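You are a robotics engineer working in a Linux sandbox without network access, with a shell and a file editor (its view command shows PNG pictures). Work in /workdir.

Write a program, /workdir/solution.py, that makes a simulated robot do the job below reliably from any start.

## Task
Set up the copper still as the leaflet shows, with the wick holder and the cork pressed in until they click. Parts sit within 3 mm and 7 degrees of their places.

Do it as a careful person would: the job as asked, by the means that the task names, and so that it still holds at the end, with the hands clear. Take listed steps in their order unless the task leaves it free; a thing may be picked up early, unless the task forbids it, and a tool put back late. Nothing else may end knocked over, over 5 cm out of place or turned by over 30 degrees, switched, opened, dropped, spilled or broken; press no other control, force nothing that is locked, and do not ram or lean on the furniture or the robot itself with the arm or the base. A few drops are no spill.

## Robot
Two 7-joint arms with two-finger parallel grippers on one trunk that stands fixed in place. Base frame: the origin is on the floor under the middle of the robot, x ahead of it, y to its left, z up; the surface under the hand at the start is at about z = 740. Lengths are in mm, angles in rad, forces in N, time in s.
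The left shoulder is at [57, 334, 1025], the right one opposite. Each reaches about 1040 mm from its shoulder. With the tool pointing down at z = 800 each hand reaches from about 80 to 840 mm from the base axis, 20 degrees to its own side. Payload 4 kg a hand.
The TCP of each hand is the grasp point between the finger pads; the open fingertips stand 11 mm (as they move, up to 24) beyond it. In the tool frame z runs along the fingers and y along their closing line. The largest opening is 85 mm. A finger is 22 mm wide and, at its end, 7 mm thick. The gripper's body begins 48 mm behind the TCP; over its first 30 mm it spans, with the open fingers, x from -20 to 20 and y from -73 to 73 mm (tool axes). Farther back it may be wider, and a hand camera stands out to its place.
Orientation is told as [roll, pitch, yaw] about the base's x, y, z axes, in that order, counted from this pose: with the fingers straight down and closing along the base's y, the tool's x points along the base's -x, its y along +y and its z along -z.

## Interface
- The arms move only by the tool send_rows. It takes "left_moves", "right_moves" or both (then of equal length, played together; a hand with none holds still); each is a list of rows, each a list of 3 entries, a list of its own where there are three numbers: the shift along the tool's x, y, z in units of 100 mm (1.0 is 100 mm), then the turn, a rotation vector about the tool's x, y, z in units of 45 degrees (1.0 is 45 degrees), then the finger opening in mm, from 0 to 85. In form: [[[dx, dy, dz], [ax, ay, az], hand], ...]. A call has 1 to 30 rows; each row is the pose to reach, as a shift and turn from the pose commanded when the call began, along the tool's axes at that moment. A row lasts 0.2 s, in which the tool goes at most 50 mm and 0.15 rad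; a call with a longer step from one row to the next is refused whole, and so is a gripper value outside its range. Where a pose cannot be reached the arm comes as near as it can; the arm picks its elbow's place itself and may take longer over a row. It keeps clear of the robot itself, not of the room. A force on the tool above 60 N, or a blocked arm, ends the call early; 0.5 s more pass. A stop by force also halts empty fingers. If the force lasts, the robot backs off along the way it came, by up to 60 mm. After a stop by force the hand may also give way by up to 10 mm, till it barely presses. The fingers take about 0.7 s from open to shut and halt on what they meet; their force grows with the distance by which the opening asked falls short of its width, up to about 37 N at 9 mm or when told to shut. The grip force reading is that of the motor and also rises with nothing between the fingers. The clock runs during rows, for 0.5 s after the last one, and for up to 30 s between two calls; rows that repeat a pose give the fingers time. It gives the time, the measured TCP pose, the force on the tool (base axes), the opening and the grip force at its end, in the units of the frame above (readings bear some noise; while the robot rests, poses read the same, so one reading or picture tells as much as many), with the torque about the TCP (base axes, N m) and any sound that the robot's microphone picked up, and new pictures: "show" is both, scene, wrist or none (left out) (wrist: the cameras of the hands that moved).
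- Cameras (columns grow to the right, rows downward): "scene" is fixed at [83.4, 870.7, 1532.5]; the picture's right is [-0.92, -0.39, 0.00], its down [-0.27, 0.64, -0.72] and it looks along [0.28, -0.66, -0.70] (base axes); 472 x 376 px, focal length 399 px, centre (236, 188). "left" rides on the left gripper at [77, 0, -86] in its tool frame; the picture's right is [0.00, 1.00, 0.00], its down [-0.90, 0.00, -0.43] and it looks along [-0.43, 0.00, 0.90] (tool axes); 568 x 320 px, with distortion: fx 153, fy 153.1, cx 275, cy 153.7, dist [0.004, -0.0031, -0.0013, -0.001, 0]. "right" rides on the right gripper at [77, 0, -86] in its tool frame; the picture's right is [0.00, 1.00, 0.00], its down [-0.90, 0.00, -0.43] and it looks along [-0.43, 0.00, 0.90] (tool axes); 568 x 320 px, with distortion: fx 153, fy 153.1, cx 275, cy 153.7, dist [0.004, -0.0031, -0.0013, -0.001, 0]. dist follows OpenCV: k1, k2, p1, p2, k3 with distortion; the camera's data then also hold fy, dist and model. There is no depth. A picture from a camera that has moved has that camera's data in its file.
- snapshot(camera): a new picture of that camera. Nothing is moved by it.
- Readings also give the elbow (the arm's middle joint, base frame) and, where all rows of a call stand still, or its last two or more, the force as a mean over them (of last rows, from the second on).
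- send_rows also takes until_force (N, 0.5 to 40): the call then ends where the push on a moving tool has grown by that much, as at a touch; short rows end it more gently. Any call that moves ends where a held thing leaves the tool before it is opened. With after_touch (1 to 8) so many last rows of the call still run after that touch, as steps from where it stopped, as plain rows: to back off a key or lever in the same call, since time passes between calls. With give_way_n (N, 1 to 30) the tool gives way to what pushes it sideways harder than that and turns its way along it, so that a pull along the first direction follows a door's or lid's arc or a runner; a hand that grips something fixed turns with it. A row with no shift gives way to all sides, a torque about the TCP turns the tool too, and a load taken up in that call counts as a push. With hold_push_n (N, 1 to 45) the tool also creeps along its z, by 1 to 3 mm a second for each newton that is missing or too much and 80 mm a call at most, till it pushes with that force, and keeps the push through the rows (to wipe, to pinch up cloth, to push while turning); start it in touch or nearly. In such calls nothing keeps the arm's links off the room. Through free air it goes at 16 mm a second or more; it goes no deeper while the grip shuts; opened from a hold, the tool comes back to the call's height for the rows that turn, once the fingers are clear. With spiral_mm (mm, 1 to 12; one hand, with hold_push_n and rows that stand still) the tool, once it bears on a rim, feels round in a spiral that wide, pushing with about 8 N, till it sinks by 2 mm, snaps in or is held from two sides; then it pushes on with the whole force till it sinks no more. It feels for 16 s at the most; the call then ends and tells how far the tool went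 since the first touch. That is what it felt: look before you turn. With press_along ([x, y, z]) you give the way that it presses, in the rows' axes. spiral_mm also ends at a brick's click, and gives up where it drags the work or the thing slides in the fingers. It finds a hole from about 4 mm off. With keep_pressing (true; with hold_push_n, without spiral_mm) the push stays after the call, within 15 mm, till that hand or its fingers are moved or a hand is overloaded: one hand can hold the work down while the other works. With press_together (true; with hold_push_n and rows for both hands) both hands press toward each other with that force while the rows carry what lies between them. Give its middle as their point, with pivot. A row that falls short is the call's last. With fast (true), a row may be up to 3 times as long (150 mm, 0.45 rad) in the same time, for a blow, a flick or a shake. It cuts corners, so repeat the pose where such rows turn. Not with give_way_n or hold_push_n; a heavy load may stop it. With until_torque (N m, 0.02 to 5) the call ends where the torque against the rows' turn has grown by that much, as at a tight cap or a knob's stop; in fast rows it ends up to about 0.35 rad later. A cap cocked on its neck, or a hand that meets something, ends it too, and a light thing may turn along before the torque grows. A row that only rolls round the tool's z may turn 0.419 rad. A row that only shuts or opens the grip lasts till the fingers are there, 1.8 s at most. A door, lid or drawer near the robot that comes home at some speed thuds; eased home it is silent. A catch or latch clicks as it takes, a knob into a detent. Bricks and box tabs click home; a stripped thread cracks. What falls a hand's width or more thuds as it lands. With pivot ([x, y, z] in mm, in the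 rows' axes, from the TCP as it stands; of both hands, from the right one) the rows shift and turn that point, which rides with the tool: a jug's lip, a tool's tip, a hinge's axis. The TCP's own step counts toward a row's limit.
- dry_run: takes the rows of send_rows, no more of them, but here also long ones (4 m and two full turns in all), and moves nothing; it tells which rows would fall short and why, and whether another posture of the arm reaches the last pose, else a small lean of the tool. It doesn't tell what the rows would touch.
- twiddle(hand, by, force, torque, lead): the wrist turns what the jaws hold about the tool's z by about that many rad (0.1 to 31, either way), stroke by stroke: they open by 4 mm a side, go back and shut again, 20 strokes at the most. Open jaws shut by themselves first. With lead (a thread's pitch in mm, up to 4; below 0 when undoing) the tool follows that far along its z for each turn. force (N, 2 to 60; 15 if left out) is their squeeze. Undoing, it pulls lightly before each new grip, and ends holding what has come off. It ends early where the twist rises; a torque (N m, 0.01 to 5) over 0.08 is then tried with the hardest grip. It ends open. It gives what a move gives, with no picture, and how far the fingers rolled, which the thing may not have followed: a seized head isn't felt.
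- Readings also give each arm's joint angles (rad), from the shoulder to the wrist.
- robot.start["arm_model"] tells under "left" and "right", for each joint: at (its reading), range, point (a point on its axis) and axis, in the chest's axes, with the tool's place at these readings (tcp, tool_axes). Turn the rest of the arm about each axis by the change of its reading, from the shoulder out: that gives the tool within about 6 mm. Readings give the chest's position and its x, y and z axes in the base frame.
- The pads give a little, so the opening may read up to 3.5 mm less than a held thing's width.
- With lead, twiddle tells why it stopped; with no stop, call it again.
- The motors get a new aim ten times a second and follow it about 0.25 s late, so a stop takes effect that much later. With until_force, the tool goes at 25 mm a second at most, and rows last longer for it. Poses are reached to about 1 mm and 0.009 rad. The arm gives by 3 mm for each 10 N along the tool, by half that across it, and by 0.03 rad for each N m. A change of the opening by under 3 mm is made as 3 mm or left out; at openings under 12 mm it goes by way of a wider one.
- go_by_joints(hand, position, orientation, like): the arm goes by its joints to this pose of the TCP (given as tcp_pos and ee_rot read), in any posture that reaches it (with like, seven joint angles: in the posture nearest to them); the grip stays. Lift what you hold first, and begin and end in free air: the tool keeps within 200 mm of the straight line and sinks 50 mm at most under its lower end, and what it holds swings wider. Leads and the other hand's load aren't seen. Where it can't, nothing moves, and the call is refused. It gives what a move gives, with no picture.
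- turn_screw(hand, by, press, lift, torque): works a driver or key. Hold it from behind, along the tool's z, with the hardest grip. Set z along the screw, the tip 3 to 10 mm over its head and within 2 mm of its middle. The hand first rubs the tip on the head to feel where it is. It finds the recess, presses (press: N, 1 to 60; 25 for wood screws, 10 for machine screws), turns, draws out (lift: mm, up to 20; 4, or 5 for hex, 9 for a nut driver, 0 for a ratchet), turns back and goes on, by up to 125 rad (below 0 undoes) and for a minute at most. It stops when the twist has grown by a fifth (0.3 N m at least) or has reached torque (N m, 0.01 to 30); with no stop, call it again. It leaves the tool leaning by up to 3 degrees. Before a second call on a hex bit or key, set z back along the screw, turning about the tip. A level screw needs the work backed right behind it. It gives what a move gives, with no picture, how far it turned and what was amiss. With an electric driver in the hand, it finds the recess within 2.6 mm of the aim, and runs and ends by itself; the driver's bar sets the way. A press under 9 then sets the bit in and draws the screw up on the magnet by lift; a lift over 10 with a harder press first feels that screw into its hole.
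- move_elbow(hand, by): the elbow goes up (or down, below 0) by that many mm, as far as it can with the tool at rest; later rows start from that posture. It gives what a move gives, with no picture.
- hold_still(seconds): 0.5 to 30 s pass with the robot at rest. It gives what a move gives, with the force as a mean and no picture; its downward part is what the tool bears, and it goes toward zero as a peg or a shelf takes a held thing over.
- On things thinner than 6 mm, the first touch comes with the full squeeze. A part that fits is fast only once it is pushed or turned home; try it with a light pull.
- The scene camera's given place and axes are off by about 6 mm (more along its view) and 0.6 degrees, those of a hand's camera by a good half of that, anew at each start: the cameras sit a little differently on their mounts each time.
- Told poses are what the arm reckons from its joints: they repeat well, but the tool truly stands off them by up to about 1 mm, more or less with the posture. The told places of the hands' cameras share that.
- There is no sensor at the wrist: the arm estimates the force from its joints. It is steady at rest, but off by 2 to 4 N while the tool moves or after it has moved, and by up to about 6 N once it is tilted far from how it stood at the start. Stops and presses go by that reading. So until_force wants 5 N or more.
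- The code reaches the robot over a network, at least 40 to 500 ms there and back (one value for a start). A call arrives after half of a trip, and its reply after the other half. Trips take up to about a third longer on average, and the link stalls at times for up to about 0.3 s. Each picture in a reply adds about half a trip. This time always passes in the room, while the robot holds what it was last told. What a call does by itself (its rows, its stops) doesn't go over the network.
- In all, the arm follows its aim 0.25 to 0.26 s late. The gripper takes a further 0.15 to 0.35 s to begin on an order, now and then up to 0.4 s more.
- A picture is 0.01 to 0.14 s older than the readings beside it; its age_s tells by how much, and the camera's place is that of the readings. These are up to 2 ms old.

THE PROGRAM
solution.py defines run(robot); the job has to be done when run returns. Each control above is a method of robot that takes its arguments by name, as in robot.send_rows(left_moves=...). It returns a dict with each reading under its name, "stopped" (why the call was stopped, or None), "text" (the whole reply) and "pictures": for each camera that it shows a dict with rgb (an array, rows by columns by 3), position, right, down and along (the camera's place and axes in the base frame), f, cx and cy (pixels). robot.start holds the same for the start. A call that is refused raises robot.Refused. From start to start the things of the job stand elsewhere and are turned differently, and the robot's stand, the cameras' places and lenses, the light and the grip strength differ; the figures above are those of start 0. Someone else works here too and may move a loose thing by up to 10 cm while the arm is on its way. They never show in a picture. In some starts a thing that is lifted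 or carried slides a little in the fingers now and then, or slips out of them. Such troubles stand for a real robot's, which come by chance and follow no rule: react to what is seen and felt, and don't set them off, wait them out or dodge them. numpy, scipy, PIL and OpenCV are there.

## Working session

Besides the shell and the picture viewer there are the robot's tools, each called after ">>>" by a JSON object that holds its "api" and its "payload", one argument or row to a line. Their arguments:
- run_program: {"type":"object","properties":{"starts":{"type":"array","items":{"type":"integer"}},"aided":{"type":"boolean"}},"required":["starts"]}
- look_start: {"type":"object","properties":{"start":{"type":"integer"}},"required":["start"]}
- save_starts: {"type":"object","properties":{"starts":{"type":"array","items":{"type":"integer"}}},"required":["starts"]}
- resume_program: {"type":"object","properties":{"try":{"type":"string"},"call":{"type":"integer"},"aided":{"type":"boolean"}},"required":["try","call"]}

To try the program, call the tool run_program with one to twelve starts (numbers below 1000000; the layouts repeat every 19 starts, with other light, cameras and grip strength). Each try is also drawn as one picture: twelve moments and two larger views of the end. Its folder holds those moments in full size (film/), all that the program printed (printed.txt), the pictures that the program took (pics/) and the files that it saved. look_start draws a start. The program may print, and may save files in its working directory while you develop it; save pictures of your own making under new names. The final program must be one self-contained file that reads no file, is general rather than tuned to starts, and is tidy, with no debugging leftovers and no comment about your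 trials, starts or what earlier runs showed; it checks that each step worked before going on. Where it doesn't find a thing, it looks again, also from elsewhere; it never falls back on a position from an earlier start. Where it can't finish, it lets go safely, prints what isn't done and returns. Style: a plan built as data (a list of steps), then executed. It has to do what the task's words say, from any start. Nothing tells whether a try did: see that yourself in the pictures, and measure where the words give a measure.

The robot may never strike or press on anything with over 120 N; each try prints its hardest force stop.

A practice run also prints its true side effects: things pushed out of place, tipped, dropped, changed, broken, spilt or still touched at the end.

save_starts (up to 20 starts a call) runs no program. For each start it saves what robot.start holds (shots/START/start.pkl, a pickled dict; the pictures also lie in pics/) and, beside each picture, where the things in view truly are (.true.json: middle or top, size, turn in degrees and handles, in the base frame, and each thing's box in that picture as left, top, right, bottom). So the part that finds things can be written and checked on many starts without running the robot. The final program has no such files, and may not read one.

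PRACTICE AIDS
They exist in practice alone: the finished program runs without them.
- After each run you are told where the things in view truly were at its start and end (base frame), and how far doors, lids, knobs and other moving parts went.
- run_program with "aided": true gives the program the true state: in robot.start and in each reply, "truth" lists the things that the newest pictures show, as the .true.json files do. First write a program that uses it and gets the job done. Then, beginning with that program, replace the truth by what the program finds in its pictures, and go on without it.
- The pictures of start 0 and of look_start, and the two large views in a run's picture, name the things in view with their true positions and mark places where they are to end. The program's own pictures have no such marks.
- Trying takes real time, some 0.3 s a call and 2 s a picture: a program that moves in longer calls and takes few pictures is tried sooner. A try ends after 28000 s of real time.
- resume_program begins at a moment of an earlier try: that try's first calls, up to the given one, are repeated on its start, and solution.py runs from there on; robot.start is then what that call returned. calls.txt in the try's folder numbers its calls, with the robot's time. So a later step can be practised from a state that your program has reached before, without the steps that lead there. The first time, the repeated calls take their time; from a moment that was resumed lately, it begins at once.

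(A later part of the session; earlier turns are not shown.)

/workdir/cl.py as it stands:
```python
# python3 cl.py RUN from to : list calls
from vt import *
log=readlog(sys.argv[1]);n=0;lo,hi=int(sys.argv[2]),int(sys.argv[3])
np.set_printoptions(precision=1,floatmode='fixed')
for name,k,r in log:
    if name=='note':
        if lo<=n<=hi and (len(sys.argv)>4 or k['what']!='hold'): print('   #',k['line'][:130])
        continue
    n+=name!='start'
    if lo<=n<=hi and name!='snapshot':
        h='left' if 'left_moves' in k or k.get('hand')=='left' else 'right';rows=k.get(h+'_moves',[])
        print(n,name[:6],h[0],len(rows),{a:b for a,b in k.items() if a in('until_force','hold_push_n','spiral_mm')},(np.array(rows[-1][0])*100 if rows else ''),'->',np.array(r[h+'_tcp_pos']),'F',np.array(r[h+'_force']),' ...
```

>>> {"api": "run_program", "payload": {
  "starts": [380,381,382,383,384,385,386,387,388,398]
}}

```text
start 380: the program ran to its end; ended at 1338 s after 670 calls; force stops 0; side effects: none; picture: runs/020_start380/film.png
truly, at the start (base frame, mm): still board middle [531.0, 116.0, 756.0], turned 97.0 degrees; spirit lamp middle [465.0, 602.0, 753.0], turned 108.0 degrees; iron leg middle [274.0, 250.0, 786.0], turned -90.0 degrees; iron leg middle [275.0, 203.0, 786.0], turned -90.0 degrees; iron leg middle [275.0, 156.0, 786.0], turned -90.0 degrees; trivet ring middle [605.0, 539.0, 746.0], turned -30.0 degrees; copper boiler middle [491.0, 336.0, 774.0], turned 95.0 degrees; sieve plate middle [300.0, 328.0, 748.0], turned 86.0 degrees; copper column middle [383.0, 351.0, 768.0], turned 27.0 degrees; lavender basket middle [434.0, 524.0, 763.0], turned 78.0 degrees; onion dome middle [296.0, 514.0, 770.0], turned -18.0 degrees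; blue flask middle [217.0, 224.0, 765.0], turned -180.0 degrees; small funnel middle [389.0, -20.0, 756.0], turned 124.0 degrees; cooler tripod middle [440.0, -145.0, 786.0], turned -7.0 degrees; cooler can middle [479.0, -247.0, 787.0], turned -6.0 degrees; cooling coil middle [262.0, -265.0, 761.0], turned 99.0 degrees
truly, at the end (base frame, mm): still board middle [529.0, 117.0, 756.0], turned 96.0 degrees; trivet ring middle [538.0, 63.0, 818.0], turned -24.0 degrees; copper boiler middle [534.0, 55.0, 850.0], turned 65.0 degrees; copper column middle [534.0, 56.0, 903.0], turned 7.0 degrees; onion dome middle [533.0, 56.0, 951.0], turned -88.0 degrees; blue flask middle [522.0, 189.0, 783.0], turned 172.0 degrees; cooler tripod middle [524.0, 195.0, 804.0], turned -24.0 degrees; cooler can middle [520.0, 189.0, 889.0], turned 23.0 degrees; cooler lid middle [520.0, 189.0, 939.0], turned -105.0 degrees; swan neck pipe middle [527.0, 122.0, 978.0], turned 96.0 degrees; thermometer middle [533.0, 56.0, 1014.0], turned 136.0 degrees
78 END survey cpu 43 
180 slip 0.0 [ 4.5  0.0 -2.2] 0.0
196 TROUBLE the wick holder has been moved
204 seek wick holder 0.66 [287.2 590.5 752.5] 0.0
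The still is set up.
670 END fitted 20 cpu 174 t 1337.8

start 381: the program ran to its end; ended at 1419 s after 704 calls; force stops 0; side effects: none; picture: runs/020_start381/film.png
truly, at the start (base frame, mm): still board middle [500.0, 20.0, 756.0], turned -90.0 degrees; spirit lamp middle [658.0, 111.0, 753.0], turned 66.0 degrees; iron leg middle [359.0, 153.0, 786.0], turned -90.0 degrees; iron leg middle [358.0, 106.0, 786.0], turned -90.0 degrees; iron leg middle [358.0, 59.0, 786.0], turned -90.0 degrees; trivet ring middle [493.0, 398.0, 746.0], turned 95.0 degrees; copper boiler middle [567.0, 227.0, 774.0], turned 93.0 degrees; sieve plate middle [481.0, 536.0, 748.0], turned 122.0 degrees; copper column middle [357.0, 504.0, 768.0], turned -104.0 degrees; lavender basket middle [319.0, 338.0, 763.0], turned -12.0 degrees; onion dome middle [355.0, 234.0, 770.0], turned -71.0 degrees; blue flask middle [267.0, -104.0, 765.0], turned -19.0 degrees; small funnel middle [369.0, -192.0, 756.0], turned 66.0 degrees; cooler tripod middle [509.0, -484.0, 786.0], turned 175.0 degrees; cooler can middle [796.0, -301.0, 787.0], turned -162.0 degrees; cooling coil middle [675.0, -11.0, 761.0], turned 146.0 degrees
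truly, at the end (base frame, mm): still board middle [500.0, 20.0, 756.0], turned -90.0 degrees; spirit lamp middle [499.0, 83.0, 771.0], turned 53.0 degrees; iron leg middle [552.0, 82.0, 792.0], turned -110.0 degrees; iron leg middle [473.0, 127.0, 792.0], turned -101.0 degrees; trivet ring middle [495.0, 89.0, 818.0], turned 31.0 degrees; copper boiler middle [500.0, 82.0, 850.0], turned 73.0 degrees; copper column middle [499.0, 82.0, 903.0], turned -124.0 degrees; onion dome middle [499.0, 82.0, 951.0], turned -91.0 degrees; blue flask middle [500.0, -52.0, 783.0], turned 1.0 degrees; cooler tripod middle [496.0, -58.0, 804.0], turned 150.0 degrees; cooler can middle [499.0, -52.0, 889.0], turned -132.0 degrees; cooling coil middle [499.0, -52.0, 895.0], turned -136.0 degrees; cooler lid middle [499.0, -52.0, 939.0], turned 172.0 degrees; swan neck pipe middle [499.0, 16.0, 978.0], turned -90.0 degrees; thermometer middle [500.0, 83.0, 1014.0], turned 39.0 degrees
77 END survey cpu 35 
89 TROUBLE the fingers did not get the lamp
99 seek lamp 0.76 [654.7 179.7 753.5] 0.0
512 slip 0.07 [ 4.0 -0.0  0.0] 0.0
The still is set up.
704 END fitted 20 cpu 175 t 1418.7

start 382: the program ran to its end; ended at 1365 s after 670 calls; force stops 0; side effects: none; picture: runs/020_start382/film.png
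truly, at the start (base frame, mm): still board middle [533.0, 38.0, 756.0], turned -92.0 degrees; spirit lamp middle [345.0, 409.0, 753.0], turned -180.0 degrees; iron leg middle [370.0, 158.0, 786.0], turned -87.0 degrees; iron leg middle [372.0, 111.0, 786.0], turned -87.0 degrees; iron leg middle [375.0, 64.0, 786.0], turned -87.0 degrees; trivet ring middle [754.0, 404.0, 746.0], turned 161.0 degrees; copper boiler middle [638.0, 248.0, 774.0], turned -92.0 degrees; sieve plate middle [354.0, 253.0, 748.0], turned 168.0 degrees; copper column middle [601.0, 371.0, 768.0], turned -137.0 degrees; lavender basket middle [437.0, 480.0, 763.0], turned 98.0 degrees; onion dome middle [461.0, 276.0, 770.0], turned 5.0 degrees; blue flask middle [445.0, -173.0, 765.0], turned 87.0 degrees; small funnel middle [475.0, -456.0, 756.0], turned 4.0 degrees; cooler tripod middle [531.0, -185.0, 786.0], turned -56.0 degrees; cooler can middle [515.0, -343.0, 787.0], turned -52.0 degrees; cooling coil middle [541.0, -393.0, 760.0], turned -20.0 degrees
truly, at the end (base frame, mm): still board middle [533.0, 38.0, 756.0], turned -92.0 degrees; trivet ring middle [532.0, 108.0, 818.0], turned 27.0 degrees; copper boiler middle [536.0, 100.0, 850.0], turned -111.0 degrees; copper column middle [536.0, 100.0, 903.0], turned -167.0 degrees; lavender basket middle [537.0, 100.0, 916.0], turned -2.0 degrees; onion dome middle [535.0, 100.0, 951.0], turned -14.0 degrees; blue flask middle [531.0, -34.0, 783.0], turned 87.0 degrees; cooler tripod middle [537.0, -33.0, 804.0], turned -92.0 degrees; cooler can middle [531.0, -33.0, 889.0], turned -22.0 degrees; cooling coil middle [530.0, -33.0, 895.0], turned 150.0 degrees; cooler lid middle [530.0, -33.0, 939.0], turned -171.0 degrees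; swan neck pipe middle [533.0, 34.0, 978.0], turned -92.0 degrees; thermometer middle [535.0, 100.0, 1014.0], turned 130.0 degrees; bored cork middle [535.0, 101.0, 1009.0], turned 90.0 degrees
77 END survey cpu 36 
369 TROUBLE the boiler slipped out of the fingers
379 seek boiler 0.66 [638.5 250.9 774.5] 0.0
The still is set up.
670 END fitted 20 cpu 158 t 1365.1

start 383: the program ran to its end; ended at 1565 s after 730 calls; force stops 0; side effects: none; picture: runs/020_start383/film.png
truly, at the start (base frame, mm): still board middle [544.0, 61.0, 756.0], turned -92.0 degrees; spirit lamp middle [337.0, 46.0, 753.0], turned -24.0 degrees; iron leg middle [399.0, 211.0, 786.0], turned -90.0 degrees; iron leg middle [399.0, 164.0, 786.0], turned -90.0 degrees; iron leg middle [399.0, 117.0, 786.0], turned -90.0 degrees; trivet ring middle [668.0, 514.0, 746.0], turned -89.0 degrees; copper boiler middle [534.0, 319.0, 774.0], turned -173.0 degrees; sieve plate middle [416.0, 516.0, 748.0], turned -47.0 degrees; copper column middle [521.0, 576.0, 768.0], turned -34.0 degrees; lavender basket middle [447.0, 433.0, 763.0], turned 73.0 degrees; onion dome middle [662.0, 259.0, 770.0], turned 81.0 degrees; blue flask middle [346.0, -88.0, 765.0], turned 176.0 degrees; small funnel middle [521.0, -295.0, 756.0], turned -177.0 degrees; cooler tripod middle [802.0, -252.0, 786.0], turned -82.0 degrees; cooler can middle [549.0, -222.0, 787.0], turned -173.0 degrees; cooling coil middle [612.0, -382.0, 761.0], turned 88.0 degrees
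truly, at the end (base frame, mm): still board middle [544.0, 62.0, 756.0], turned -92.0 degrees; spirit lamp middle [546.0, 123.0, 771.0], turned -34.0 degrees; iron leg middle [598.0, 122.0, 792.0], turned -111.0 degrees; iron leg middle [522.0, 170.0, 792.0], turned -100.0 degrees; trivet ring middle [555.0, 124.0, 818.0], turned -92.0 degrees; copper boiler middle [546.0, 125.0, 850.0], turned 167.0 degrees; copper column middle [546.0, 125.0, 903.0], turned -83.0 degrees; onion dome middle [547.0, 125.0, 951.0], turned 71.0 degrees; blue flask middle [542.0, -10.0, 783.0], turned 167.0 degrees; small funnel middle [541.0, -10.0, 812.0], turned -176.0 degrees; cooler tripod middle [548.0, -10.0, 804.0], turned -92.0 degrees; cooler can middle [542.0, -10.0, 889.0], turned -153.0 degrees; cooling coil middle [542.0, -9.0, 895.0], turned -61.0 degrees; cooler lid middle [542.0, -9.0, 939.0], turned -28.0 degrees; swan neck pipe middle [544.0, 59.0, 978.0], turned -92.0 degrees; thermometer middle [546.0, 125.0, 1014.0], turned 67.0 degrees
77 END survey cpu 37 
306 TROUBLE the third leg slipped out of the fingers
319 seek third leg 0.58 [399.7 117.3 786.0] 0.0
502 TROUBLE the coil slipped out of the fingers
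512 seek coil 0.51 [ 559.8 -301.3  760.5] 90.0
The still is set up.
730 END fitted 20 cpu 172 t 1564.8

start 384: the program ran to its end; ended at 1470 s after 678 calls; force stops 0; side effects: none; picture: runs/020_start384/film.png
truly, at the start (base frame, mm): still board middle [530.0, 55.0, 756.0], turned -175.0 degrees; spirit lamp middle [386.0, 428.0, 753.0], turned 116.0 degrees; iron leg middle [355.0, 223.0, 786.0], turned -90.0 degrees; iron leg middle [355.0, 176.0, 786.0], turned -90.0 degrees; iron leg middle [356.0, 129.0, 786.0], turned -90.0 degrees; trivet ring middle [646.0, 512.0, 746.0], turned -46.0 degrees; copper boiler middle [625.0, 296.0, 774.0], turned -107.0 degrees; sieve plate middle [441.0, 349.0, 748.0], turned -173.0 degrees; copper column middle [451.0, 535.0, 768.0], turned -31.0 degrees; lavender basket middle [261.0, 413.0, 763.0], turned 139.0 degrees; onion dome middle [449.0, 257.0, 770.0], turned -89.0 degrees; blue flask middle [737.0, -193.0, 765.0], turned 130.0 degrees; small funnel middle [298.0, -257.0, 756.0], turned 98.0 degrees; cooler tripod middle [372.0, -411.0, 786.0], turned 54.0 degrees; cooler can middle [477.0, -326.0, 787.0], turned -92.0 degrees; cooling coil middle [525.0, -118.0, 761.0], turned 12.0 degrees
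truly, at the end (base frame, mm): still board middle [530.0, 55.0, 756.0], turned -175.0 degrees; iron leg middle [597.0, 9.0, 792.0], turned -120.0 degrees; trivet ring middle [599.0, 67.0, 818.0], turned -54.0 degrees; copper boiler middle [591.0, 63.0, 850.0], turned -136.0 degrees; copper column middle [591.0, 63.0, 903.0], turned -91.0 degrees; lavender basket middle [590.0, 62.0, 916.0], turned 109.0 degrees; onion dome middle [591.0, 63.0, 951.0], turned -108.0 degrees; blue flask middle [459.0, 49.0, 783.0], turned -110.0 degrees; cooler tripod middle [452.0, 51.0, 804.0], turned 66.0 degrees; cooler can middle [459.0, 49.0, 889.0], turned -53.0 degrees; cooling coil middle [459.0, 49.0, 895.0], turned 116.0 degrees; cooler lid middle [458.0, 49.0, 939.0], turned -75.0 degrees; swan neck pipe middle [526.0, 56.0, 978.0], turned -174.0 degrees; thermometer middle [592.0, 64.0, 1014.0], turned 117.0 degrees
77 END survey cpu 34 
The still is set up.
678 END fitted 20 cpu 157 t 1469.6

start 385: the program ran to its end; ended at 1215 s after 679 calls; force stops 0; side effects: none; picture: runs/020_start385/film.png
truly, at the start (base frame, mm): still board middle [604.0, -42.0, 756.0], turned 64.0 degrees; spirit lamp middle [404.0, 198.0, 753.0], turned -29.0 degrees; iron leg middle [381.0, 129.0, 786.0], turned -87.0 degrees; iron leg middle [383.0, 82.0, 786.0], turned -87.0 degrees; iron leg middle [386.0, 35.0, 786.0], turned -87.0 degrees; trivet ring middle [681.0, 331.0, 746.0], turned 4.0 degrees; copper boiler middle [646.0, 179.0, 774.0], turned -87.0 degrees; sieve plate middle [363.0, 411.0, 748.0], turned -163.0 degrees; copper column middle [622.0, 440.0, 768.0], turned -3.0 degrees; lavender basket middle [539.0, 198.0, 763.0],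 turned -12.0 degrees; onion dome middle [467.0, 306.0, 770.0], turned 141.0 degrees; blue flask middle [369.0, -235.0, 765.0], turned -147.0 degrees; small funnel middle [497.0, -288.0, 756.0], turned 142.0 degrees; cooler tripod middle [367.0, -322.0, 786.0], turned -2.0 degrees; cooler can middle [472.0, -368.0, 787.0], turned 156.0 degrees; cooling coil middle [724.0, -464.0, 761.0], turned 111.0 degrees
truly, at the end (base frame, mm): still board middle [604.0, -42.0, 756.0], turned 64.0 degrees; trivet ring middle [584.0, -93.0, 818.0], turned -56.0 degrees; copper boiler middle [578.0, -99.0, 850.0], turned -117.0 degrees; copper column middle [579.0, -99.0, 903.0], turned -104.0 degrees; lavender basket middle [577.0, -100.0, 916.0], turned 38.0 degrees; onion dome middle [578.0, -100.0, 951.0], turned -169.0 degrees; blue flask middle [636.0, 22.0, 783.0], turned -117.0 degrees; cooler tripod middle [628.0, 26.0, 804.0], turned 64.0 degrees; cooler can middle [635.0, 22.0, 889.0], turned -94.0 degrees; cooling coil middle [635.0, 22.0, 895.0], turned -165.0 degrees; cooler lid middle [635.0, 22.0, 939.0], turned 119.0 degrees; swan neck pipe middle [607.0, -40.0, 978.0], turned 65.0 degrees; thermometer middle [579.0, -101.0, 1014.0], turned 116.0 degrees; bored cork middle [578.0, -100.0, 1009.0], turned 103.0 degrees
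76 END survey cpu 54 {'thermometer'}
118 seek thermometer 0.69 [ 373.8 -420.1  754.7] 90.0
The still is set up.
679 END fitted 20 cpu 169 t 1214.8

start 386: the program ran to its end; ended at 1286 s after 647 calls; force stops 0; side effects: cs coil on the floor; picture: runs/020_start386/film.png
truly, at the start (base frame, mm): still board middle [524.0, 34.0, 756.0], turned -92.0 degrees; spirit lamp middle [479.0, 479.0, 753.0], turned -22.0 degrees; iron leg middle [417.0, 159.0, 786.0], turned -91.0 degrees; iron leg middle [416.0, 112.0, 786.0], turned -91.0 degrees; iron leg middle [416.0, 65.0, 786.0], turned -91.0 degrees; trivet ring middle [666.0, 468.0, 746.0], turned 175.0 degrees; copper boiler middle [627.0, 261.0, 774.0], turned -88.0 degrees; sieve plate middle [336.0, 151.0, 748.0], turned -115.0 degrees; copper column middle [346.0, 18.0, 768.0], turned -81.0 degrees; lavender basket middle [753.0, 282.0, 763.0], turned 70.0 degrees; onion dome middle [507.0, 284.0, 770.0], turned -47.0 degrees; blue flask middle [500.0, -440.0, 765.0], turned -164.0 degrees; small funnel middle [337.0, -69.0, 756.0], turned -172.0 degrees; cooler tripod middle [383.0, -314.0, 786.0], turned -106.0 degrees; cooler can middle [670.0, 4.0, 787.0], turned 97.0 degrees; cooling coil middle [336.0, -431.0, 761.0], turned -71.0 degrees
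truly, at the end (base frame, mm): still board middle [524.0, 34.0, 756.0], turned -92.0 degrees; spirit lamp middle [526.0, 96.0, 771.0], turned -72.0 degrees; iron leg middle [578.0, 95.0, 792.0], turned -101.0 degrees; iron leg middle [502.0, 142.0, 792.0], turned -91.0 degrees; trivet ring middle [522.0, 89.0, 818.0], turned 148.0 degrees; copper boiler middle [528.0, 97.0, 850.0], turned -108.0 degrees; sieve plate middle [527.0, 97.0, 879.0], turned -96.0 degrees; copper column middle [346.0, 18.0, 768.0], turned -81.0 degrees; lavender basket middle [753.0, 282.0, 763.0], turned 70.0 degrees; onion dome middle [507.0, 284.0, 770.0], turned -47.0 degrees; blue flask middle [522.0, -37.0, 783.0], turned -124.0 degrees; small funnel middle [522.0, -37.0, 812.0], turned -152.0 degrees; cooler tripod middle [530.0, -38.0, 804.0], turned -92.0 degrees; cooler can middle [523.0, -38.0, 889.0], turned 86.0 degrees; cooling coil middle [44.0, -347.0, 20.0], turned 128.0 degrees; cooler lid middle [420.0, -457.0, 750.0], turned -24.0 degrees
77 END survey cpu 39 
440 TROUBLE the coil slipped out of the fingers
454 seek coil 0.23 [ 554.1 -362.9  760.5] 90.0
551 TROUBLE not found coil
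643 TROUBLE not found coil
Given up, as the coil is not to be found. Not fitted: coil, column, lid, basket, dome, pipe, cork, thermometer
647 END fitted 12 cpu 154 t 1286.1

start 387: the program ran to its end; ended at 1630 s after 764 calls; force stops 0; side effects: none; picture: runs/020_start387/film.png
truly, at the start (base frame, mm): still board middle [518.0, 4.0, 756.0], turned -96.0 degrees; spirit lamp middle [345.0, 227.0, 753.0], turned 120.0 degrees; iron leg middle [394.0, 154.0, 786.0], turned -96.0 degrees; iron leg middle [389.0, 108.0, 786.0], turned -96.0 degrees; iron leg middle [384.0, 61.0, 786.0], turned -96.0 degrees; trivet ring middle [488.0, 474.0, 746.0], turned -85.0 degrees; copper boiler middle [612.0, 247.0, 774.0], turned -84.0 degrees; sieve plate middle [323.0, 342.0, 748.0], turned -136.0 degrees; copper column middle [435.0, 336.0, 768.0], turned -87.0 degrees; lavender basket middle [365.0, 450.0, 763.0], turned -130.0 degrees; onion dome middle [451.0, 251.0, 770.0], turned -84.0 degrees; blue flask middle [452.0, -350.0, 765.0], turned -165.0 degrees; small funnel middle [293.0, -160.0, 756.0], turned -64.0 degrees; cooler tripod middle [489.0, -205.0, 786.0], turned 131.0 degrees; cooler can middle [725.0, -262.0, 787.0], turned 153.0 degrees; cooling coil middle [284.0, -362.0, 761.0], turned 149.0 degrees
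truly, at the end (base frame, mm): still board middle [518.0, 5.0, 756.0], turned -96.0 degrees; spirit lamp middle [526.0, 67.0, 771.0], turned 87.0 degrees; iron leg middle [504.0, 114.0, 792.0], turned -96.0 degrees; iron leg middle [494.0, 24.0, 792.0], turned -107.0 degrees; trivet ring middle [533.0, 65.0, 818.0], turned -96.0 degrees; copper boiler middle [525.0, 66.0, 850.0], turned -104.0 degrees; copper column middle [526.0, 66.0, 903.0], turned 118.0 degrees; onion dome middle [526.0, 66.0, 951.0], turned -104.0 degrees; blue flask middle [511.0, -67.0, 783.0], turned -165.0 degrees; cooler tripod middle [506.0, -73.0, 804.0], turned 144.0 degrees; cooler can middle [510.0, -66.0, 889.0], turned -167.0 degrees; cooler lid middle [510.0, -66.0, 939.0], turned 178.0 degrees; swan neck pipe middle [518.0, 1.0, 978.0], turned -97.0 degrees; thermometer middle [526.0, 66.0, 1014.0], turned -46.0 degrees
82 END survey cpu 36 
98 TROUBLE the fingers did not get the lamp
110 seek lamp 0.72 [290.5 188.2 753.5] 0.0
371 slip 0.11 [ 0.0  0.0 -8.0] 0.0
527 TROUBLE the column slipped out of the fingers
540 seek column 0.65 [361.4 300.4 769.0] 90.0
The still is set up.
764 END fitted 20 cpu 174 t 1629.3

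start 388: the program ran to its end; ended at 1465 s after 757 calls; force stops 0; side effects: none; picture: runs/020_start388/film.png
truly, at the start (base frame, mm): still board middle [638.0, 78.0, 756.0], turned -99.0 degrees; spirit lamp middle [789.0, 115.0, 753.0], turned 154.0 degrees; iron leg middle [513.0, 212.0, 786.0], turned -92.0 degrees; iron leg middle [511.0, 166.0, 786.0], turned -92.0 degrees; iron leg middle [510.0, 119.0, 786.0], turned -92.0 degrees; trivet ring middle [838.0, 501.0, 746.0], turned 83.0 degrees; copper boiler middle [730.0, 337.0, 774.0], turned 169.0 degrees; sieve plate middle [512.0, 416.0, 748.0], turned -61.0 degrees; copper column middle [606.0, 417.0, 768.0], turned -54.0 degrees; lavender basket middle [549.0, 582.0, 763.0], turned -116.0 degrees; onion dome middle [589.0, 282.0, 770.0], turned -103.0 degrees; blue flask middle [547.0, -156.0, 765.0], turned 52.0 degrees; small funnel middle [427.0, -55.0, 756.0], turned 23.0 degrees; cooler tripod middle [634.0, -129.0, 786.0], turned -70.0 degrees; cooler can middle [650.0, -252.0, 787.0], turned -78.0 degrees; cooling coil middle [539.0, -282.0, 761.0], turned -142.0 degrees
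truly, at the end (base frame, mm): still board middle [638.0, 78.0, 756.0], turned -99.0 degrees; spirit lamp middle [648.0, 139.0, 771.0], turned -176.0 degrees; iron leg middle [629.0, 188.0, 792.0], turned -52.0 degrees; iron leg middle [615.0, 99.0, 792.0], turned -82.0 degrees; trivet ring middle [644.0, 148.0, 818.0], turned 21.0 degrees; copper boiler middle [647.0, 140.0, 850.0], turned 149.0 degrees; copper column middle [648.0, 140.0, 903.0], turned -84.0 degrees; onion dome middle [648.0, 140.0, 951.0], turned -113.0 degrees; blue flask middle [627.0, 8.0, 783.0], turned 62.0 degrees; cooler tripod middle [634.0, 6.0, 804.0], turned -98.0 degrees; cooler can middle [627.0, 8.0, 889.0], turned -26.0 degrees; cooling coil middle [628.0, 7.0, 895.0], turned 73.0 degrees; cooler lid middle [627.0, 8.0, 939.0], turned -14.0 degrees; swan neck pipe middle [638.0, 75.0, 978.0], turned -99.0 degrees; thermometer middle [648.0, 141.0, 1014.0], turned -69.0 degrees
77 END survey cpu 38 
404 TROUBLE the can slipped out of the fingers
414 seek can 0.64 [ 647.6 -251.5  787.0] 0.0
487 TROUBLE the coil slipped out of the fingers
497 seek coil 0.6 [ 538.8 -274.6  760.5] 90.0
524 slip 0.06 [ 5.0  0.0 -0.0] 0.0
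576 TROUBLE the lid slipped out of the fingers
586 seek lid 0.79 [ 546.9 -214.3  749.8] 0.0
The still is set up.
757 END fitted 20 cpu 185 t 1465.0

start 398: the program ran to its end; ended at 1288 s after 682 calls; force stops 0; side effects: none; picture: runs/020_start398/film.png
truly, at the start (base frame, mm): still board middle [518.0, -51.0, 756.0], turned -95.0 degrees; spirit lamp middle [317.0, 225.0, 753.0], turned -99.0 degrees; iron leg middle [349.0, 111.0, 786.0], turned -90.0 degrees; iron leg middle [349.0, 64.0, 786.0], turned -90.0 degrees; iron leg middle [349.0, 17.0, 786.0], turned -90.0 degrees; trivet ring middle [527.0, 409.0, 746.0], turned 37.0 degrees; copper boiler middle [584.0, 188.0, 774.0], turned 141.0 degrees; sieve plate middle [317.0, 368.0, 748.0], turned -85.0 degrees; copper column middle [448.0, 278.0, 768.0], turned 128.0 degrees; lavender basket middle [361.0, 465.0, 763.0], turned 65.0 degrees; onion dome middle [440.0, 164.0, 770.0], turned -79.0 degrees; blue flask middle [346.0, -241.0, 765.0], turned 166.0 degrees; small funnel middle [396.0, -77.0, 756.0], turned 170.0 degrees; cooler tripod middle [347.0, -344.0, 786.0], turned 101.0 degrees; cooler can middle [346.0, -548.0, 787.0], turned 145.0 degrees; cooling coil middle [610.0, -527.0, 761.0], turned 65.0 degrees
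truly, at the end (base frame, mm): still board middle [517.0, -50.0, 756.0], turned -95.0 degrees; iron leg middle [501.0, 59.0, 792.0], turned -87.0 degrees; iron leg middle [493.0, -31.0, 792.0], turned -77.0 degrees; trivet ring middle [520.0, 20.0, 818.0], turned 25.0 degrees; copper boiler middle [525.0, 12.0, 850.0], turned 131.0 degrees; copper column middle [526.0, 13.0, 903.0], turned 108.0 degrees; onion dome middle [526.0, 12.0, 951.0], turned -88.0 degrees; blue flask middle [511.0, -121.0, 783.0], turned 176.0 degrees; cooler tripod middle [507.0, -127.0, 804.0], turned 145.0 degrees; cooler can middle [511.0, -122.0, 889.0], turned 85.0 degrees; cooler lid middle [512.0, -121.0, 939.0], turned 116.0 degrees; swan neck pipe middle [519.0, -54.0, 978.0], turned -96.0 degrees; thermometer middle [526.0, 12.0, 1014.0], turned -118.0 degrees
77 END survey cpu 40 
192 TROUBLE the wick holder has been moved
203 seek wick holder 0.71 [275.6 163.8 752.5] 0.0
The still is set up.
682 END fitted 20 cpu 162 t 1287.5
```

```bash
cd /workdir; awk 'NR%12==0' mon.txt | head -40; pkill -f mon.sh; for k in 380 381 382 383 384 385 386 387 388 398; do echo "== $k: $(grep -E 'STEP|inspect' runs/020_start$k/notes.txt | awk '/STEP/{n=$3 $4} /inspect/{match($0,/off \[[^]]*\]/); s=substr($0,RSTART+5,RLENGTH-6); split(s,a," "); d=sqrt(a[1]^2+a[2]^2); o[n]=sprintf("%.1f",d); if(!(n in seen)){seen[n]=1;ord[++c]=n}} END{for(i=1;i<=c;i++) printf "%s %s ",substr(ord[i],1,4),o[ord[i]]}')"; done
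```

```text
05:58:43 1202 2781 16 15 15 123 15 128 15 123 126 15 126 15 100 15 122 15 100 15 144 15 144  0.32
06:02:43 2524 1460 16 15 15 318 15 257 15 317 317 15 137 15 303 15 309 15 340 15 140 15 139  4.11
06:06:44 3001 983 16 15 15 321 15 260 15 320 323 15 321 15 314 15 266 15 267 15 314 15 319  1.39
06:10:44 3036 948 16 15 15 324 15 263 15 323 323 15 324 15 317 15 272 15 272 15 320 15 324  1.17
06:14:45 3064 920 16 15 15 326 15 266 15 325 325 15 326 15 318 15 293 15 272 15 322 15 324  0.45
06:18:45 3087 897 16 15 15 334 15 266 15 327 326 15 329 15 320 15 294 15 281 15 325 15 327  0.19
06:22:46 3184 800 16 15 15 340 15 278 15 352 339 15 331 15 333 15 303 15 299 15 337 15 338  0.86
06:26:46 3333 651 16 15 15 342 15 306 15 358 343 15 343 15 336 15 309 15 344 15 342 15 342  0.47
06:30:46 3345 638 16 15 15 358 15 299 15 362 346 15 360 15 339 15 334 15 307 15 344 15 353  0.98
06:34:47 3414 569 16 15 15 361 15 305 15 363 364 15 361 15 345 15 337 15 309 15 359 15 356  1.43
06:38:48 2945 1039 16 15 15 376 15 338 15 380 15 364 15 354 15 342 15 366 15 372  1.57
06:42:48 1435 2548 16 15 15 380 15 384 15 380 15 15  0.62
06:46:49 390 3594 16 15  0.04
== 380: lamp 0.4 flas 0.6 wick 0.9 funn 1.8 firs 0.5 seco 0.6 thir 0.9 triv 0.2 trip 0.4 boil 0.3 can 0.8 siev 1.3 coil 0.8 colu 0.7 lid 1.6 bask 1.7 dome 0.5 pipe 1.6 cork 1.3 ther 0.7 
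== 381: lamp 0.6 flas 0.4 wick 0.7 funn 0.7 firs 1.3 seco 1.0 thir 1.2 triv 0.9 trip 0.9 boil 0.5 can 2.4 siev 0.2 coil 0.7 colu 0.8 lid 0.5 bask 0.9 dome 1.5 pipe 1.6 cork 0.6 ther 2.0 
== 382: lamp 0.4 flas 0.6 wick 0.5 funn 1.2 firs 1.8 seco 2.1 thir 3.8 triv 0.5 trip 1.9 boil 0.6 can 1.4 siev 0.4 coil 0.7 colu 1.8 lid 1.3 bask 1.5 dome 0.7 pipe 2.1 cork 0.6 ther 2.0 
== 383: lamp 0.9 flas 0.9 wick 0.6 funn 0.8 firs 0.8 seco 0.6 thir 0.9 triv 0.0 trip 1.8 boil 0.6 can 2.1 siev 1.4 coil 1.9 colu 0.9 lid 1.1 bask 1.6 dome 1.6 pipe 1.1 cork 1.4 ther 2.1 
== 384: lamp 0.4 flas 0.7 wick 0.1 funn 0.5 firs 1.6 seco 0.4 thir 0.6 triv 0.4 trip 1.8 boil 0.8 can 1.8 siev 1.9 coil 0.4 colu 0.7 lid 2.0 bask 1.8 dome 0.4 pipe 1.4 cork 2.5 ther 3.6 
== 385: lamp 0.5 flas 0.1 wick 1.2 funn 0.9 firs 1.1 seco 0.3 thir 0.7 triv 0.9 trip 1.7 boil 1.1 can 2.4 siev 2.6 coil 2.0 colu 3.3 lid 0.7 bask 2.3 dome 1.6 pipe 1.6 cork 3.2 ther 3.3 
== 386: lamp 1.1 flas 0.8 wick 0.5 funn 1.1 firs 0.5 seco 3.1 thir 0.7 triv 0.7 trip 2.2 boil 1.5 can 3.1 siev 1.2 
== 387: lamp 0.5 flas 0.9 wick 0.9 funn 1.1 firs 0.4 seco 0.6 thir 0.7 triv 0.4 trip 2.0 boil 0.2 can 2.1 siev 0.4 coil 2.5 colu 1.0 lid 1.5 bask 1.3 dome 0.8 pipe 1.2 cork 1.7 ther 2.8 
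== 388: lamp 0.6 flas 0.3 wick 1.2 funn 1.6 firs 0.5 seco 0.6 thir 0.9 triv 0.3 trip 1.6 boil 0.6 can 2.6 siev 1.8 coil 0.3 colu 0.7 lid 0.8 bask 1.4 dome 0.7 pipe 0.8 cork 0.5 ther 1.4 
== 398: lamp 0.7 flas 0.9 wick 0.8 funn 0.8 firs 1.1 seco 1.8 thir 0.4 triv 1.7 trip 1.3 boil 1.6 can 1.0 siev 2.2 coil 0.3 colu 2.9 lid 1.5 bask 3.6 dome 2.2 pipe 2.0 cork 3.5 ther 2.9 
```

```bash
cd /workdir; cat t84.py | head -30; python3 t84.py 020 2>&1 | tail -30; sed -n '/STEP coil/,$p' runs/020_start386/notes.txt | head -30; ls runs/020_start386 runs/020_start386/film
```

```text
import glob,re,sys
for part in('wick holder','cork'):
  print(part)
  for d in sorted(glob.glob('runs/'+sys.argv[1]+'_*')):
    step='';final=False;out=[]
    for l in open(d+'/notes.txt'):
        w=l.split()
        if len(w)<2: continue
        if w[1]=='STEP': step=' '.join(w[2:])
        if step!=part: continue
        if w[1]=='plan': final='relay' not in l
        if final and w[1]=='insert': out.append('| '+re.search(r'left (\S+)',l)[1])
        if final and w[1] in('push','wiggle','spiral'): out.append(w[1][0]+re.search(r'\[(.*?)\]',l)[1].split()[-1])
        if w[1]=='bear' and ('snap' in l or 'click' in l): out.append('click'+re.search(r'\[(.*?)\]',l)[1].split()[-1])
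        if w[1]=='press': out.append('PRESS')
    if out: print('  ',d[5:8],d[14:],*out,end=';')
  print()
wick holder
   020 380 | 6.6 p5.4 w4.3 click-3.8;   020 381 | 6.9 p6.0 w4.2 click-3.6;   020 382 | 6.9 p6.0 w4.5 click-3.8;   020 383 | 7.0 p5.6 w4.0 click-3.8;   020 384 | 6.3 p5.6 w4.1 click-3.9;   020 385 | 6.7 p6.1 w4.7 click-4.2;   020 386 | 7.0 p5.7 w4.7 click-4.6;   020 387 | 6.9 p6.1 w5.2 click-4.8;   020 388 | 7.4 p6.2 w4.6 click-4.0;   020 398 | 6.6 p6.4 w5.6 click-5.3;
cork
   020 380 | 1.6 click-1.6;   020 381 | 1.1 click-1.7;   020 382 | 1.5 click-1.6;   020 383 | 1.0 click-2.6;   020 384 | 1.2 click-1.5;   020 385 | 1.5 click-1.9;   020 387 | 1.2 click-4.8;   020 388 | -0.4 click3.3;   020 398 | 1.3 click-1.5;
423 STEP coil
430 leaning 0.53 0.58
430 examine coil 0.58 [ 334.0 -433.1  760.7] moved [-0.4  0.8  0.2] tilt [90.0 92.0  2.0]
435 sight coil 0.63 [ 0.2 -0.4  0.0] -1.0
435 plan relay90 right [0.8 0.2 0.2] tilts [23.0 25.0] w 42 57 57
437 hover 0.63 [-0.2  0.1  0.1]
439 grip [-0.1 -0.4  0.1] [-0.0 -0.4  0.1] gap -0.4 [-0.3 -0.9  0.3]
439 gripped
440 TROUBLE the coil slipped out of the fingers
454 seek coil 0.23 [ 554.1 -362.9  760.5] 90.0
462 leaning 0.04 0.07
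462 examine coil 0.04 [ 572.3 -368.5  760.5] moved [18.2 -5.6  0.0] tilt [ 90.0  90.0 180.0]
551 TROUBLE not found coil
643 TROUBLE not found coil
647 END fitted 12 cpu 154 t 1286.1
runs/020_start386:
calls.txt
film
film.png
log.pkl
notes.txt
pics
printed.txt
solution.py

runs/020_start386/film:
00_0s.png
01_46s.png
02_86s.png
03_129s.png
04_224s.png
05_330s.png
06_411s.png
07_570s.png
08_787s.png
09_972s.png
10_1137s.png
11_1286s.png
```

```bash
cd /workdir; export OMP_NUM_THREADS=1; grep -H "slipped out" runs/01[3-7]_*/notes.txt runs/020_*/notes.txt | sed 's/runs\///; s/notes.txt://; s/TROUBLE the//; s/slipped.*//' | tr '\n' ';'; echo; cat runs/01[3-7]_*/notes.txt runs/020_*/notes.txt | awk '/STEP/{n=$3 $4} /gripped/{c[n]++;t++} END{for(k in c) printf "%s %d; ",k,c[k]; print t}'; for k in 383 388; do sed -n '/STEP coil/,/STEP column/p' runs/020_start$k/notes.txt | cut -c1-150; done
```

```text
013_start20/385  coil ;015_start1035/333  boiler ;015_start1035/520  column ;015_start19/155  wick holder ;016_start100/138  wick holder ;016_start105/180  wick holder ;016_start108/486  tripod ;016_start110/658  dome ;016_start95/250  second leg ;017_start201/498  lid ;017_start205/292  trivet ;017_start205/321  trivet ;017_start205/451  sieve ;017_start205/543  coil ;017_start205/666  lid ;017_start207/290  trivet ;017_start207/318  trivet ;017_start207/426  can ;017_start207/761  coil ;020_start382/369  boiler ;020_start383/306  third leg ;020_start383/502  coil ;020_start386/440  coil ;020_start387/527  column ;020_start388/404  can ;020_start388/487  coil ;020_start388/576  lid ;
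column 30; sieve 36; can 41; funnel 40; pipe 24; basket 27; trivet 43; flask 42; thermometer 23; lid 29; tripod 36; wickholder 118; cork 27; thirdleg 37; dome 27; secondleg 37; lamp 44; coil 51; boiler 36; firstleg 38; 786
479 STEP coil
488 leaning 0.58 0.59
488 examine coil 0.58 [ 611.6 -382.3  760.5] moved [-1.5 -0.6  0.0] tilt [90.0 90.0  1.0]
491 sight board 0.85 [-0.3  0.0 -0.1] -0.1
491 sight can 0.49 [ 0.7 -0.2  0.0] 0.0
491 parent can [ 0.1 -1.3]
495 sight coil 0.47 [0.1 0.2 0.0] 0.4
495 plan  right [0.9 1.4 2.5] tilts [18.0 72.0] w 17.8 32.8 27.8
497 hover 0.56 [-0.2 -0.1  0.1]
499 grip [-0.1 -0.1  0.3] [-0.2 -0.1 -0.3] gap 0.3 [ 0.2  1.5 -0.1]
499 gripped
501 hold  gap 0.3
502 TROUBLE the coil slipped out of the fingers
512 seek coil 0.51 [ 559.8 -301.3  760.5] 90.0
518 leaning 0.55 0.58
518 examine coil 0.55 [ 558.3 -299.8  760.5] moved [-1.5  1.6  0.0] tilt [90.0 90.0  2.0]
524 leaning 0.55 0.58
524 examine coil 0.55 [ 559.1 -300.4  760.5] moved [ 0.8 -0.6  0.0] tilt [90.0 90.0  2.0]
526 sight board 0.87 [ 0.1  0.0 -0.1] -0.0
526 sight can 0.49 [0.1 0.7 0.0] 0.0
526 parent can [ 0.2 -0.6]
531 sight coil 0.57 [ 0.9 -0.9  0.0] -0.3
531 plan  right [0.9 1.3 1.5] tilts [19.0 72.0] w 17.8 32.8 32.8
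533 hover 0.59 [ 0.6 -0.5  0.2]
535 grip [ 0.1  0.2 -0.6] [ 0.2  0.2 -0.8] gap 0.3 [-1.8  1.5  0.5]
535 gripped
537 hold  gap 0.3
540 hold  gap 0.3
540 aside 0.6
542 insert err [0.5 0.1] left 0.4 [-4.4  7.1  0.4] [-81.0 -20.0 -45.0] False
548 sight board 0.85 [ 0.0 -0.1  0.1] 0.0
548 inspect 0.72 moved [-0.0 -0.0 -0.0] off [-0.6 -1.8 -0.0] tilt 1.3
548 STEP column
466 STEP coil
475 leaning 0.66 0.68
475 examine coil 0.66 [ 537.8 -281.9  760.5] moved [0.1 0.1 0.0] tilt [90.0 90.0  2.0]
477 sight board 0.85 [-1.0 -0.9 -0.1] -0.4
477 sight can 0.59 [-0.4  0.1  0.0] 0.0
477 parent can [1.0 1.1]
482 sight coil 0.6 [-0.4  0.1  0.0] -0.8
482 plan  right [0.9 1.0 1.1] tilts [33.0 57.0] w 17.8 32.8 32.8
484 hover 0.6 [ 0.4 -0.4  0.3]
486 grip [ 0.1 -0.2 -0.2] [ 0.0 -0.1 -0.2] gap 0.2 [1.5 0.3 1.6]
486 gripped
487 TROUBLE the coil slipped out of the fingers
497 seek coil 0.6 [ 538.8 -274.6  760.5] 90.0
505 leaning 0.67 0.69
505 examine coil 0.67 [ 539.3 -273.2  760.5] moved [0.5 1.4 0.0] tilt [90.0 90.0  2.0]
511 leaning 0.64 0.65
511 examine coil 0.64 [ 540.0 -274.5  760.5] moved [ 0.7 -1.3  0.0] tilt [90.0 90.0  1.0]
513 sight board 0.87 [-0.1  0.3  0.1] -0.0
513 sight can 0.61 [ 0.1 -0.3  0.0] 0.0
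513 parent can [1.0 0.8]
518 sight coil 0.58 [-0.1  1.5  0.0] 2.6
518 plan  right [0.9 1.0 1.1] tilts [33.0 57.0] w 17.8 32.8 32.8
520 hover 0.62 [1.1 0.4 0.7]
522 grip [0.2 0.4 0.0] [ 0.3 -0.5  0.2] gap 0.2 [1.9 0.4 0.2]
522 gripped
524 slip 0.06 [ 5.0  0.0 -0.0] 0.0
524 hold slid gap 0.2
527 hold  gap 0.2
527 aside 0.5
529 insert err [-0.1 -0.4] left -0.3 [ 1.9 -1.1  0.6] [  0.0  -6.0 -16.0] False
534 sight board 0.88 [0.1 0.2 0.3] 0.0
534 inspect 0.66 moved [-0.6 -0.8 -0.2] off [ 0.1 -0.3 -0.2] tilt 0.4
534 STEP column
```

View /workdir/runs/020_start384/film.png

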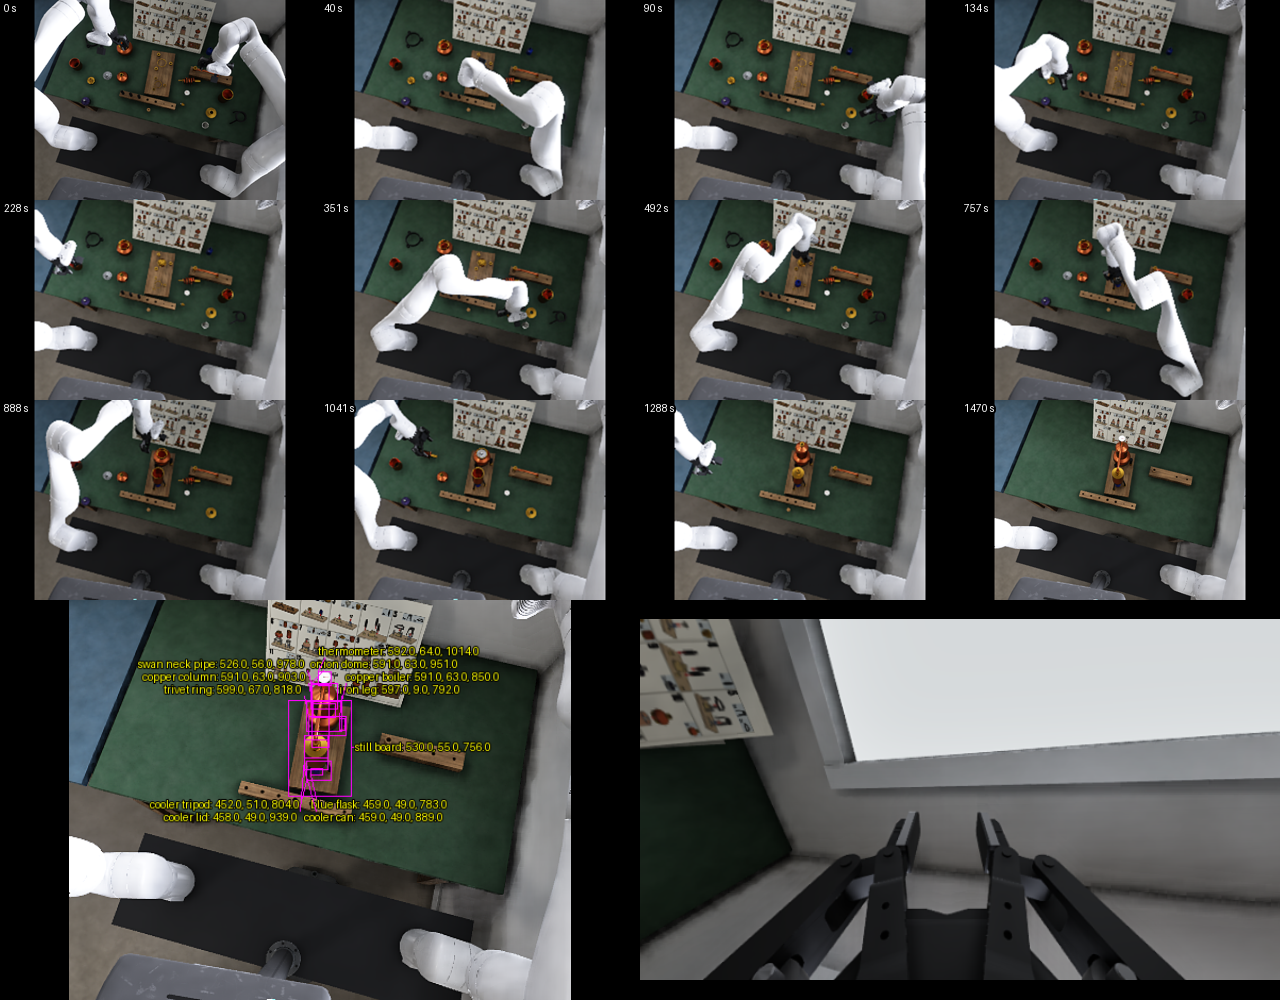

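```bash
cd /workdir; export OMP_NUM_THREADS=1; python3 cl.py 020_start386 437 446 x | cut -c1-260; python3 cl.py 020_start388 485 488 x| cut -c1-260;  python3 cl.py 020_start383 499 503 x| cut -c1-260; python3 nv.py 020_start386 'hover|examine' 420 428 441
```

```text
   # 437 hover 0.63 [-0.2  0.1  0.1]
438 send_r r 11 {'until_force': 9} [21.5  3.6 50.5] -> [ 339.1 -431.0  770.3] F [-0.3 -0.9  0.2] g 56.8 t 860.4  []
439 send_r r 1 {} [0.0 0.0 0.0] -> [ 339.2 -431.0  770.3] F [-0.3 -0.9  0.3] g 41.6 t 862.4  []
   # 439 grip [-0.1 -0.4  0.1] [-0.0 -0.4  0.1] gap -0.4 [-0.3 -0.9  0.3]
   # 439 gripped
440 send_r r 4 {} [-19.6  -3.3 -45.9] -> [ 339.2 -431.9  820.9] F [-0.4 -0.6 -2.1] g 30.8 t 864.1 stopped in row 4 (right hand): the held thing []
   # 440 TROUBLE the coil slipped out of the fingers
441 send_r r 4 {} [-21.5  -3.6 -50.5] -> [ 339.3 -431.2  875.8] F [-0.7 -2.4 -2.6] g 0.0 t 865.7  ['heard: thud, thud']
442 go_by_ r 0 {}  -> [ 339.3 -431.2  875.2] F [-0.5 -2.7 -2.5] g 0.0 t 866.7  []
443 send_r r 23 {} [ 28.4 -39.0 -31.5] -> [ 362.8 -384.1  896.6] F [ 0.7 -0.3 -1.0] g 0.0 t 872.2  []
444 send_r r 2 {} [-5.4 -0.9 -2.7] -> [ 365.0 -377.8  898.6] F [ 0.0 -0.4 -0.3] g 0.0 t 873.4  []
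446 send_r r 5 {} [82.1 -2.7 12.4] -> [ 326.0 -451.4  898.3] F [-0.2 -0.4 -1.4] g 0.0 t 875.7  []
485 send_r r 7 {'until_force': 9} [-18.9   0.0  29.5] -> [ 504.1 -234.9  776.5] F [ 1.4 -0.1  1.5] g 32.5 t 927.4  []
486 send_r r 1 {} [0.0 0.0 0.0] -> [ 504.0 -234.9  776.5] F [1.5 0.3 1.6] g 18.0 t 928.8  []
   # 486 grip [ 0.1 -0.2 -0.2] [ 0.0 -0.1 -0.2] gap 0.2 [1.5 0.3 1.6]
   # 486 gripped
487 send_r r 4 {} [ 27.1   0.0 -42.2] -> [ 503.4 -235.1  825.9] F [ 0.6 -0.2  2.2] g 0.0 t 930.2 stopped in row 4 (right hand): the held thing []
   # 487 TROUBLE the coil slipped out of the fingers
488 send_r r 4 {} [ 26.9   0.0 -42.1] -> [ 503.3 -234.7  875.9] F [ 0.7 -0.1  0.8] g 0.0 t 931.7  []
499 send_r r 1 {} [0.0 0.0 0.0] -> [ 662.7 -382.9  776.9] F [ 0.2  1.5 -0.1] g 18.1 t 1072.0  []
   # 499 grip [-0.1 -0.1  0.3] [-0.2 -0.1 -0.3] gap 0.3 [ 0.2  1.5 -0.1]
   # 499 gripped
500 send_r r 6 {} [-22.2   0.0 -66.8] -> [ 663.2 -382.9  847.3] F [-1.2  0.4 -1.2] g 18.1 t 1074.0  []
   # 501 hold  gap 0.3
502 send_r r 23 {} [-213.0 -376.2 -174.9] -> [ 614.0 -209.5  992.4] F [-1.2 -1.4 -1.8] g 0.0 t 1077.8 stopped in row 10 (right hand): the held thin []
   # 502 TROUBLE the coil slipped out of the fingers
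503 send_r r 1 {} [ 3.7  0.0 -9.3] -> [ 614.0 -209.2 1001.9] F [-0.2 -0.2 -1.6] g 0.0 t 1078.8  []
4
```

View /workdir/v/a.png

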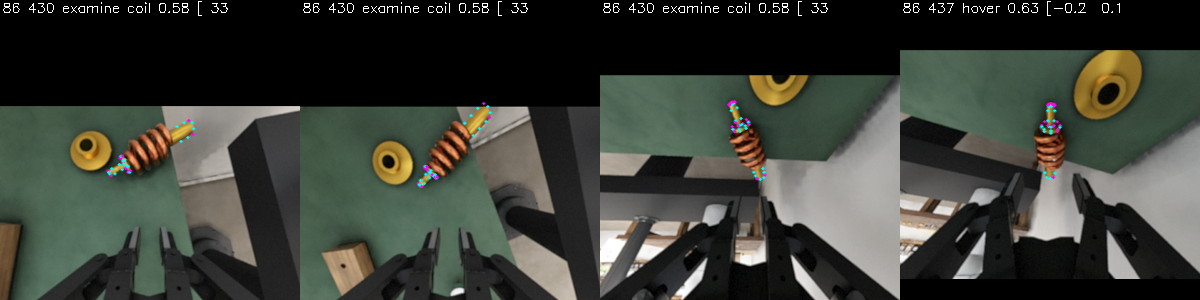

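```bash
cd /workdir; for d in runs/01[5-9]_* runs/020_*; do sed -n '/STEP coil/,/STEP column/p' $d/notes.txt | awk -v d=${d#runs/} '/ plan /{match($0,/w [0-9.]+/);printf "%s ",substr($0,RSTART,RLENGTH)} /slipped/{printf "DROP "} /swung/{printf "SWUNG "} END{print d}'; done | grep "w " | tr '\n' ';'
```

```text
w 17.8 w 17.8 w 17.8 015_start1035;w 42 w 17.8 015_start20;w 17.8 015_start30;w 17.8 016_start100;w 17.8 w 17.8 016_start102;w 42 w 17.8 016_start105;w 17.8 016_start106;w 42 w 17.8 w 17.8 w 17.8 w 17.8 016_start110;w 17.8 016_start98;w 42 w 17.8 017_start200;w 17.8 017_start201;w 17.8 017_start202;w 17.8 017_start204;w 42 DROP w 42 w 17.8 017_start205;w 17.8 w 17.8 SWUNG w 17.8 017_start206;w 17.8 DROP w 17.8 017_start207;w 42 w 17.8 018_start300;w 7 SWUNG SWUNG w 17.8 018_start301;w 17.8 DROP w 17.8 018_start303;w 17.8 018_start304;w 7 DROP w 42 w 17.8 019_start308;w 42 DROP 019_start310;w 17.8 DROP w 17.8 w 17.8 019_start311;w 17.8 019_start312;w 17.8 019_start313;w 42 w 17.8 019_start314;w 17.8 019_start315;w 17.8 020_start380;w 42 w 17.8 020_start381;w 17.8 020_start382;w 17.8 DROP w 17.8 020_start383;w 42 w 17.8 020_start384;w 17.8 020_start385;w 42 DROP 020_start386;w 17.8 020_start387;w 17.8 DROP w 17.8 020_start388;w 17.8 020_start398;
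```

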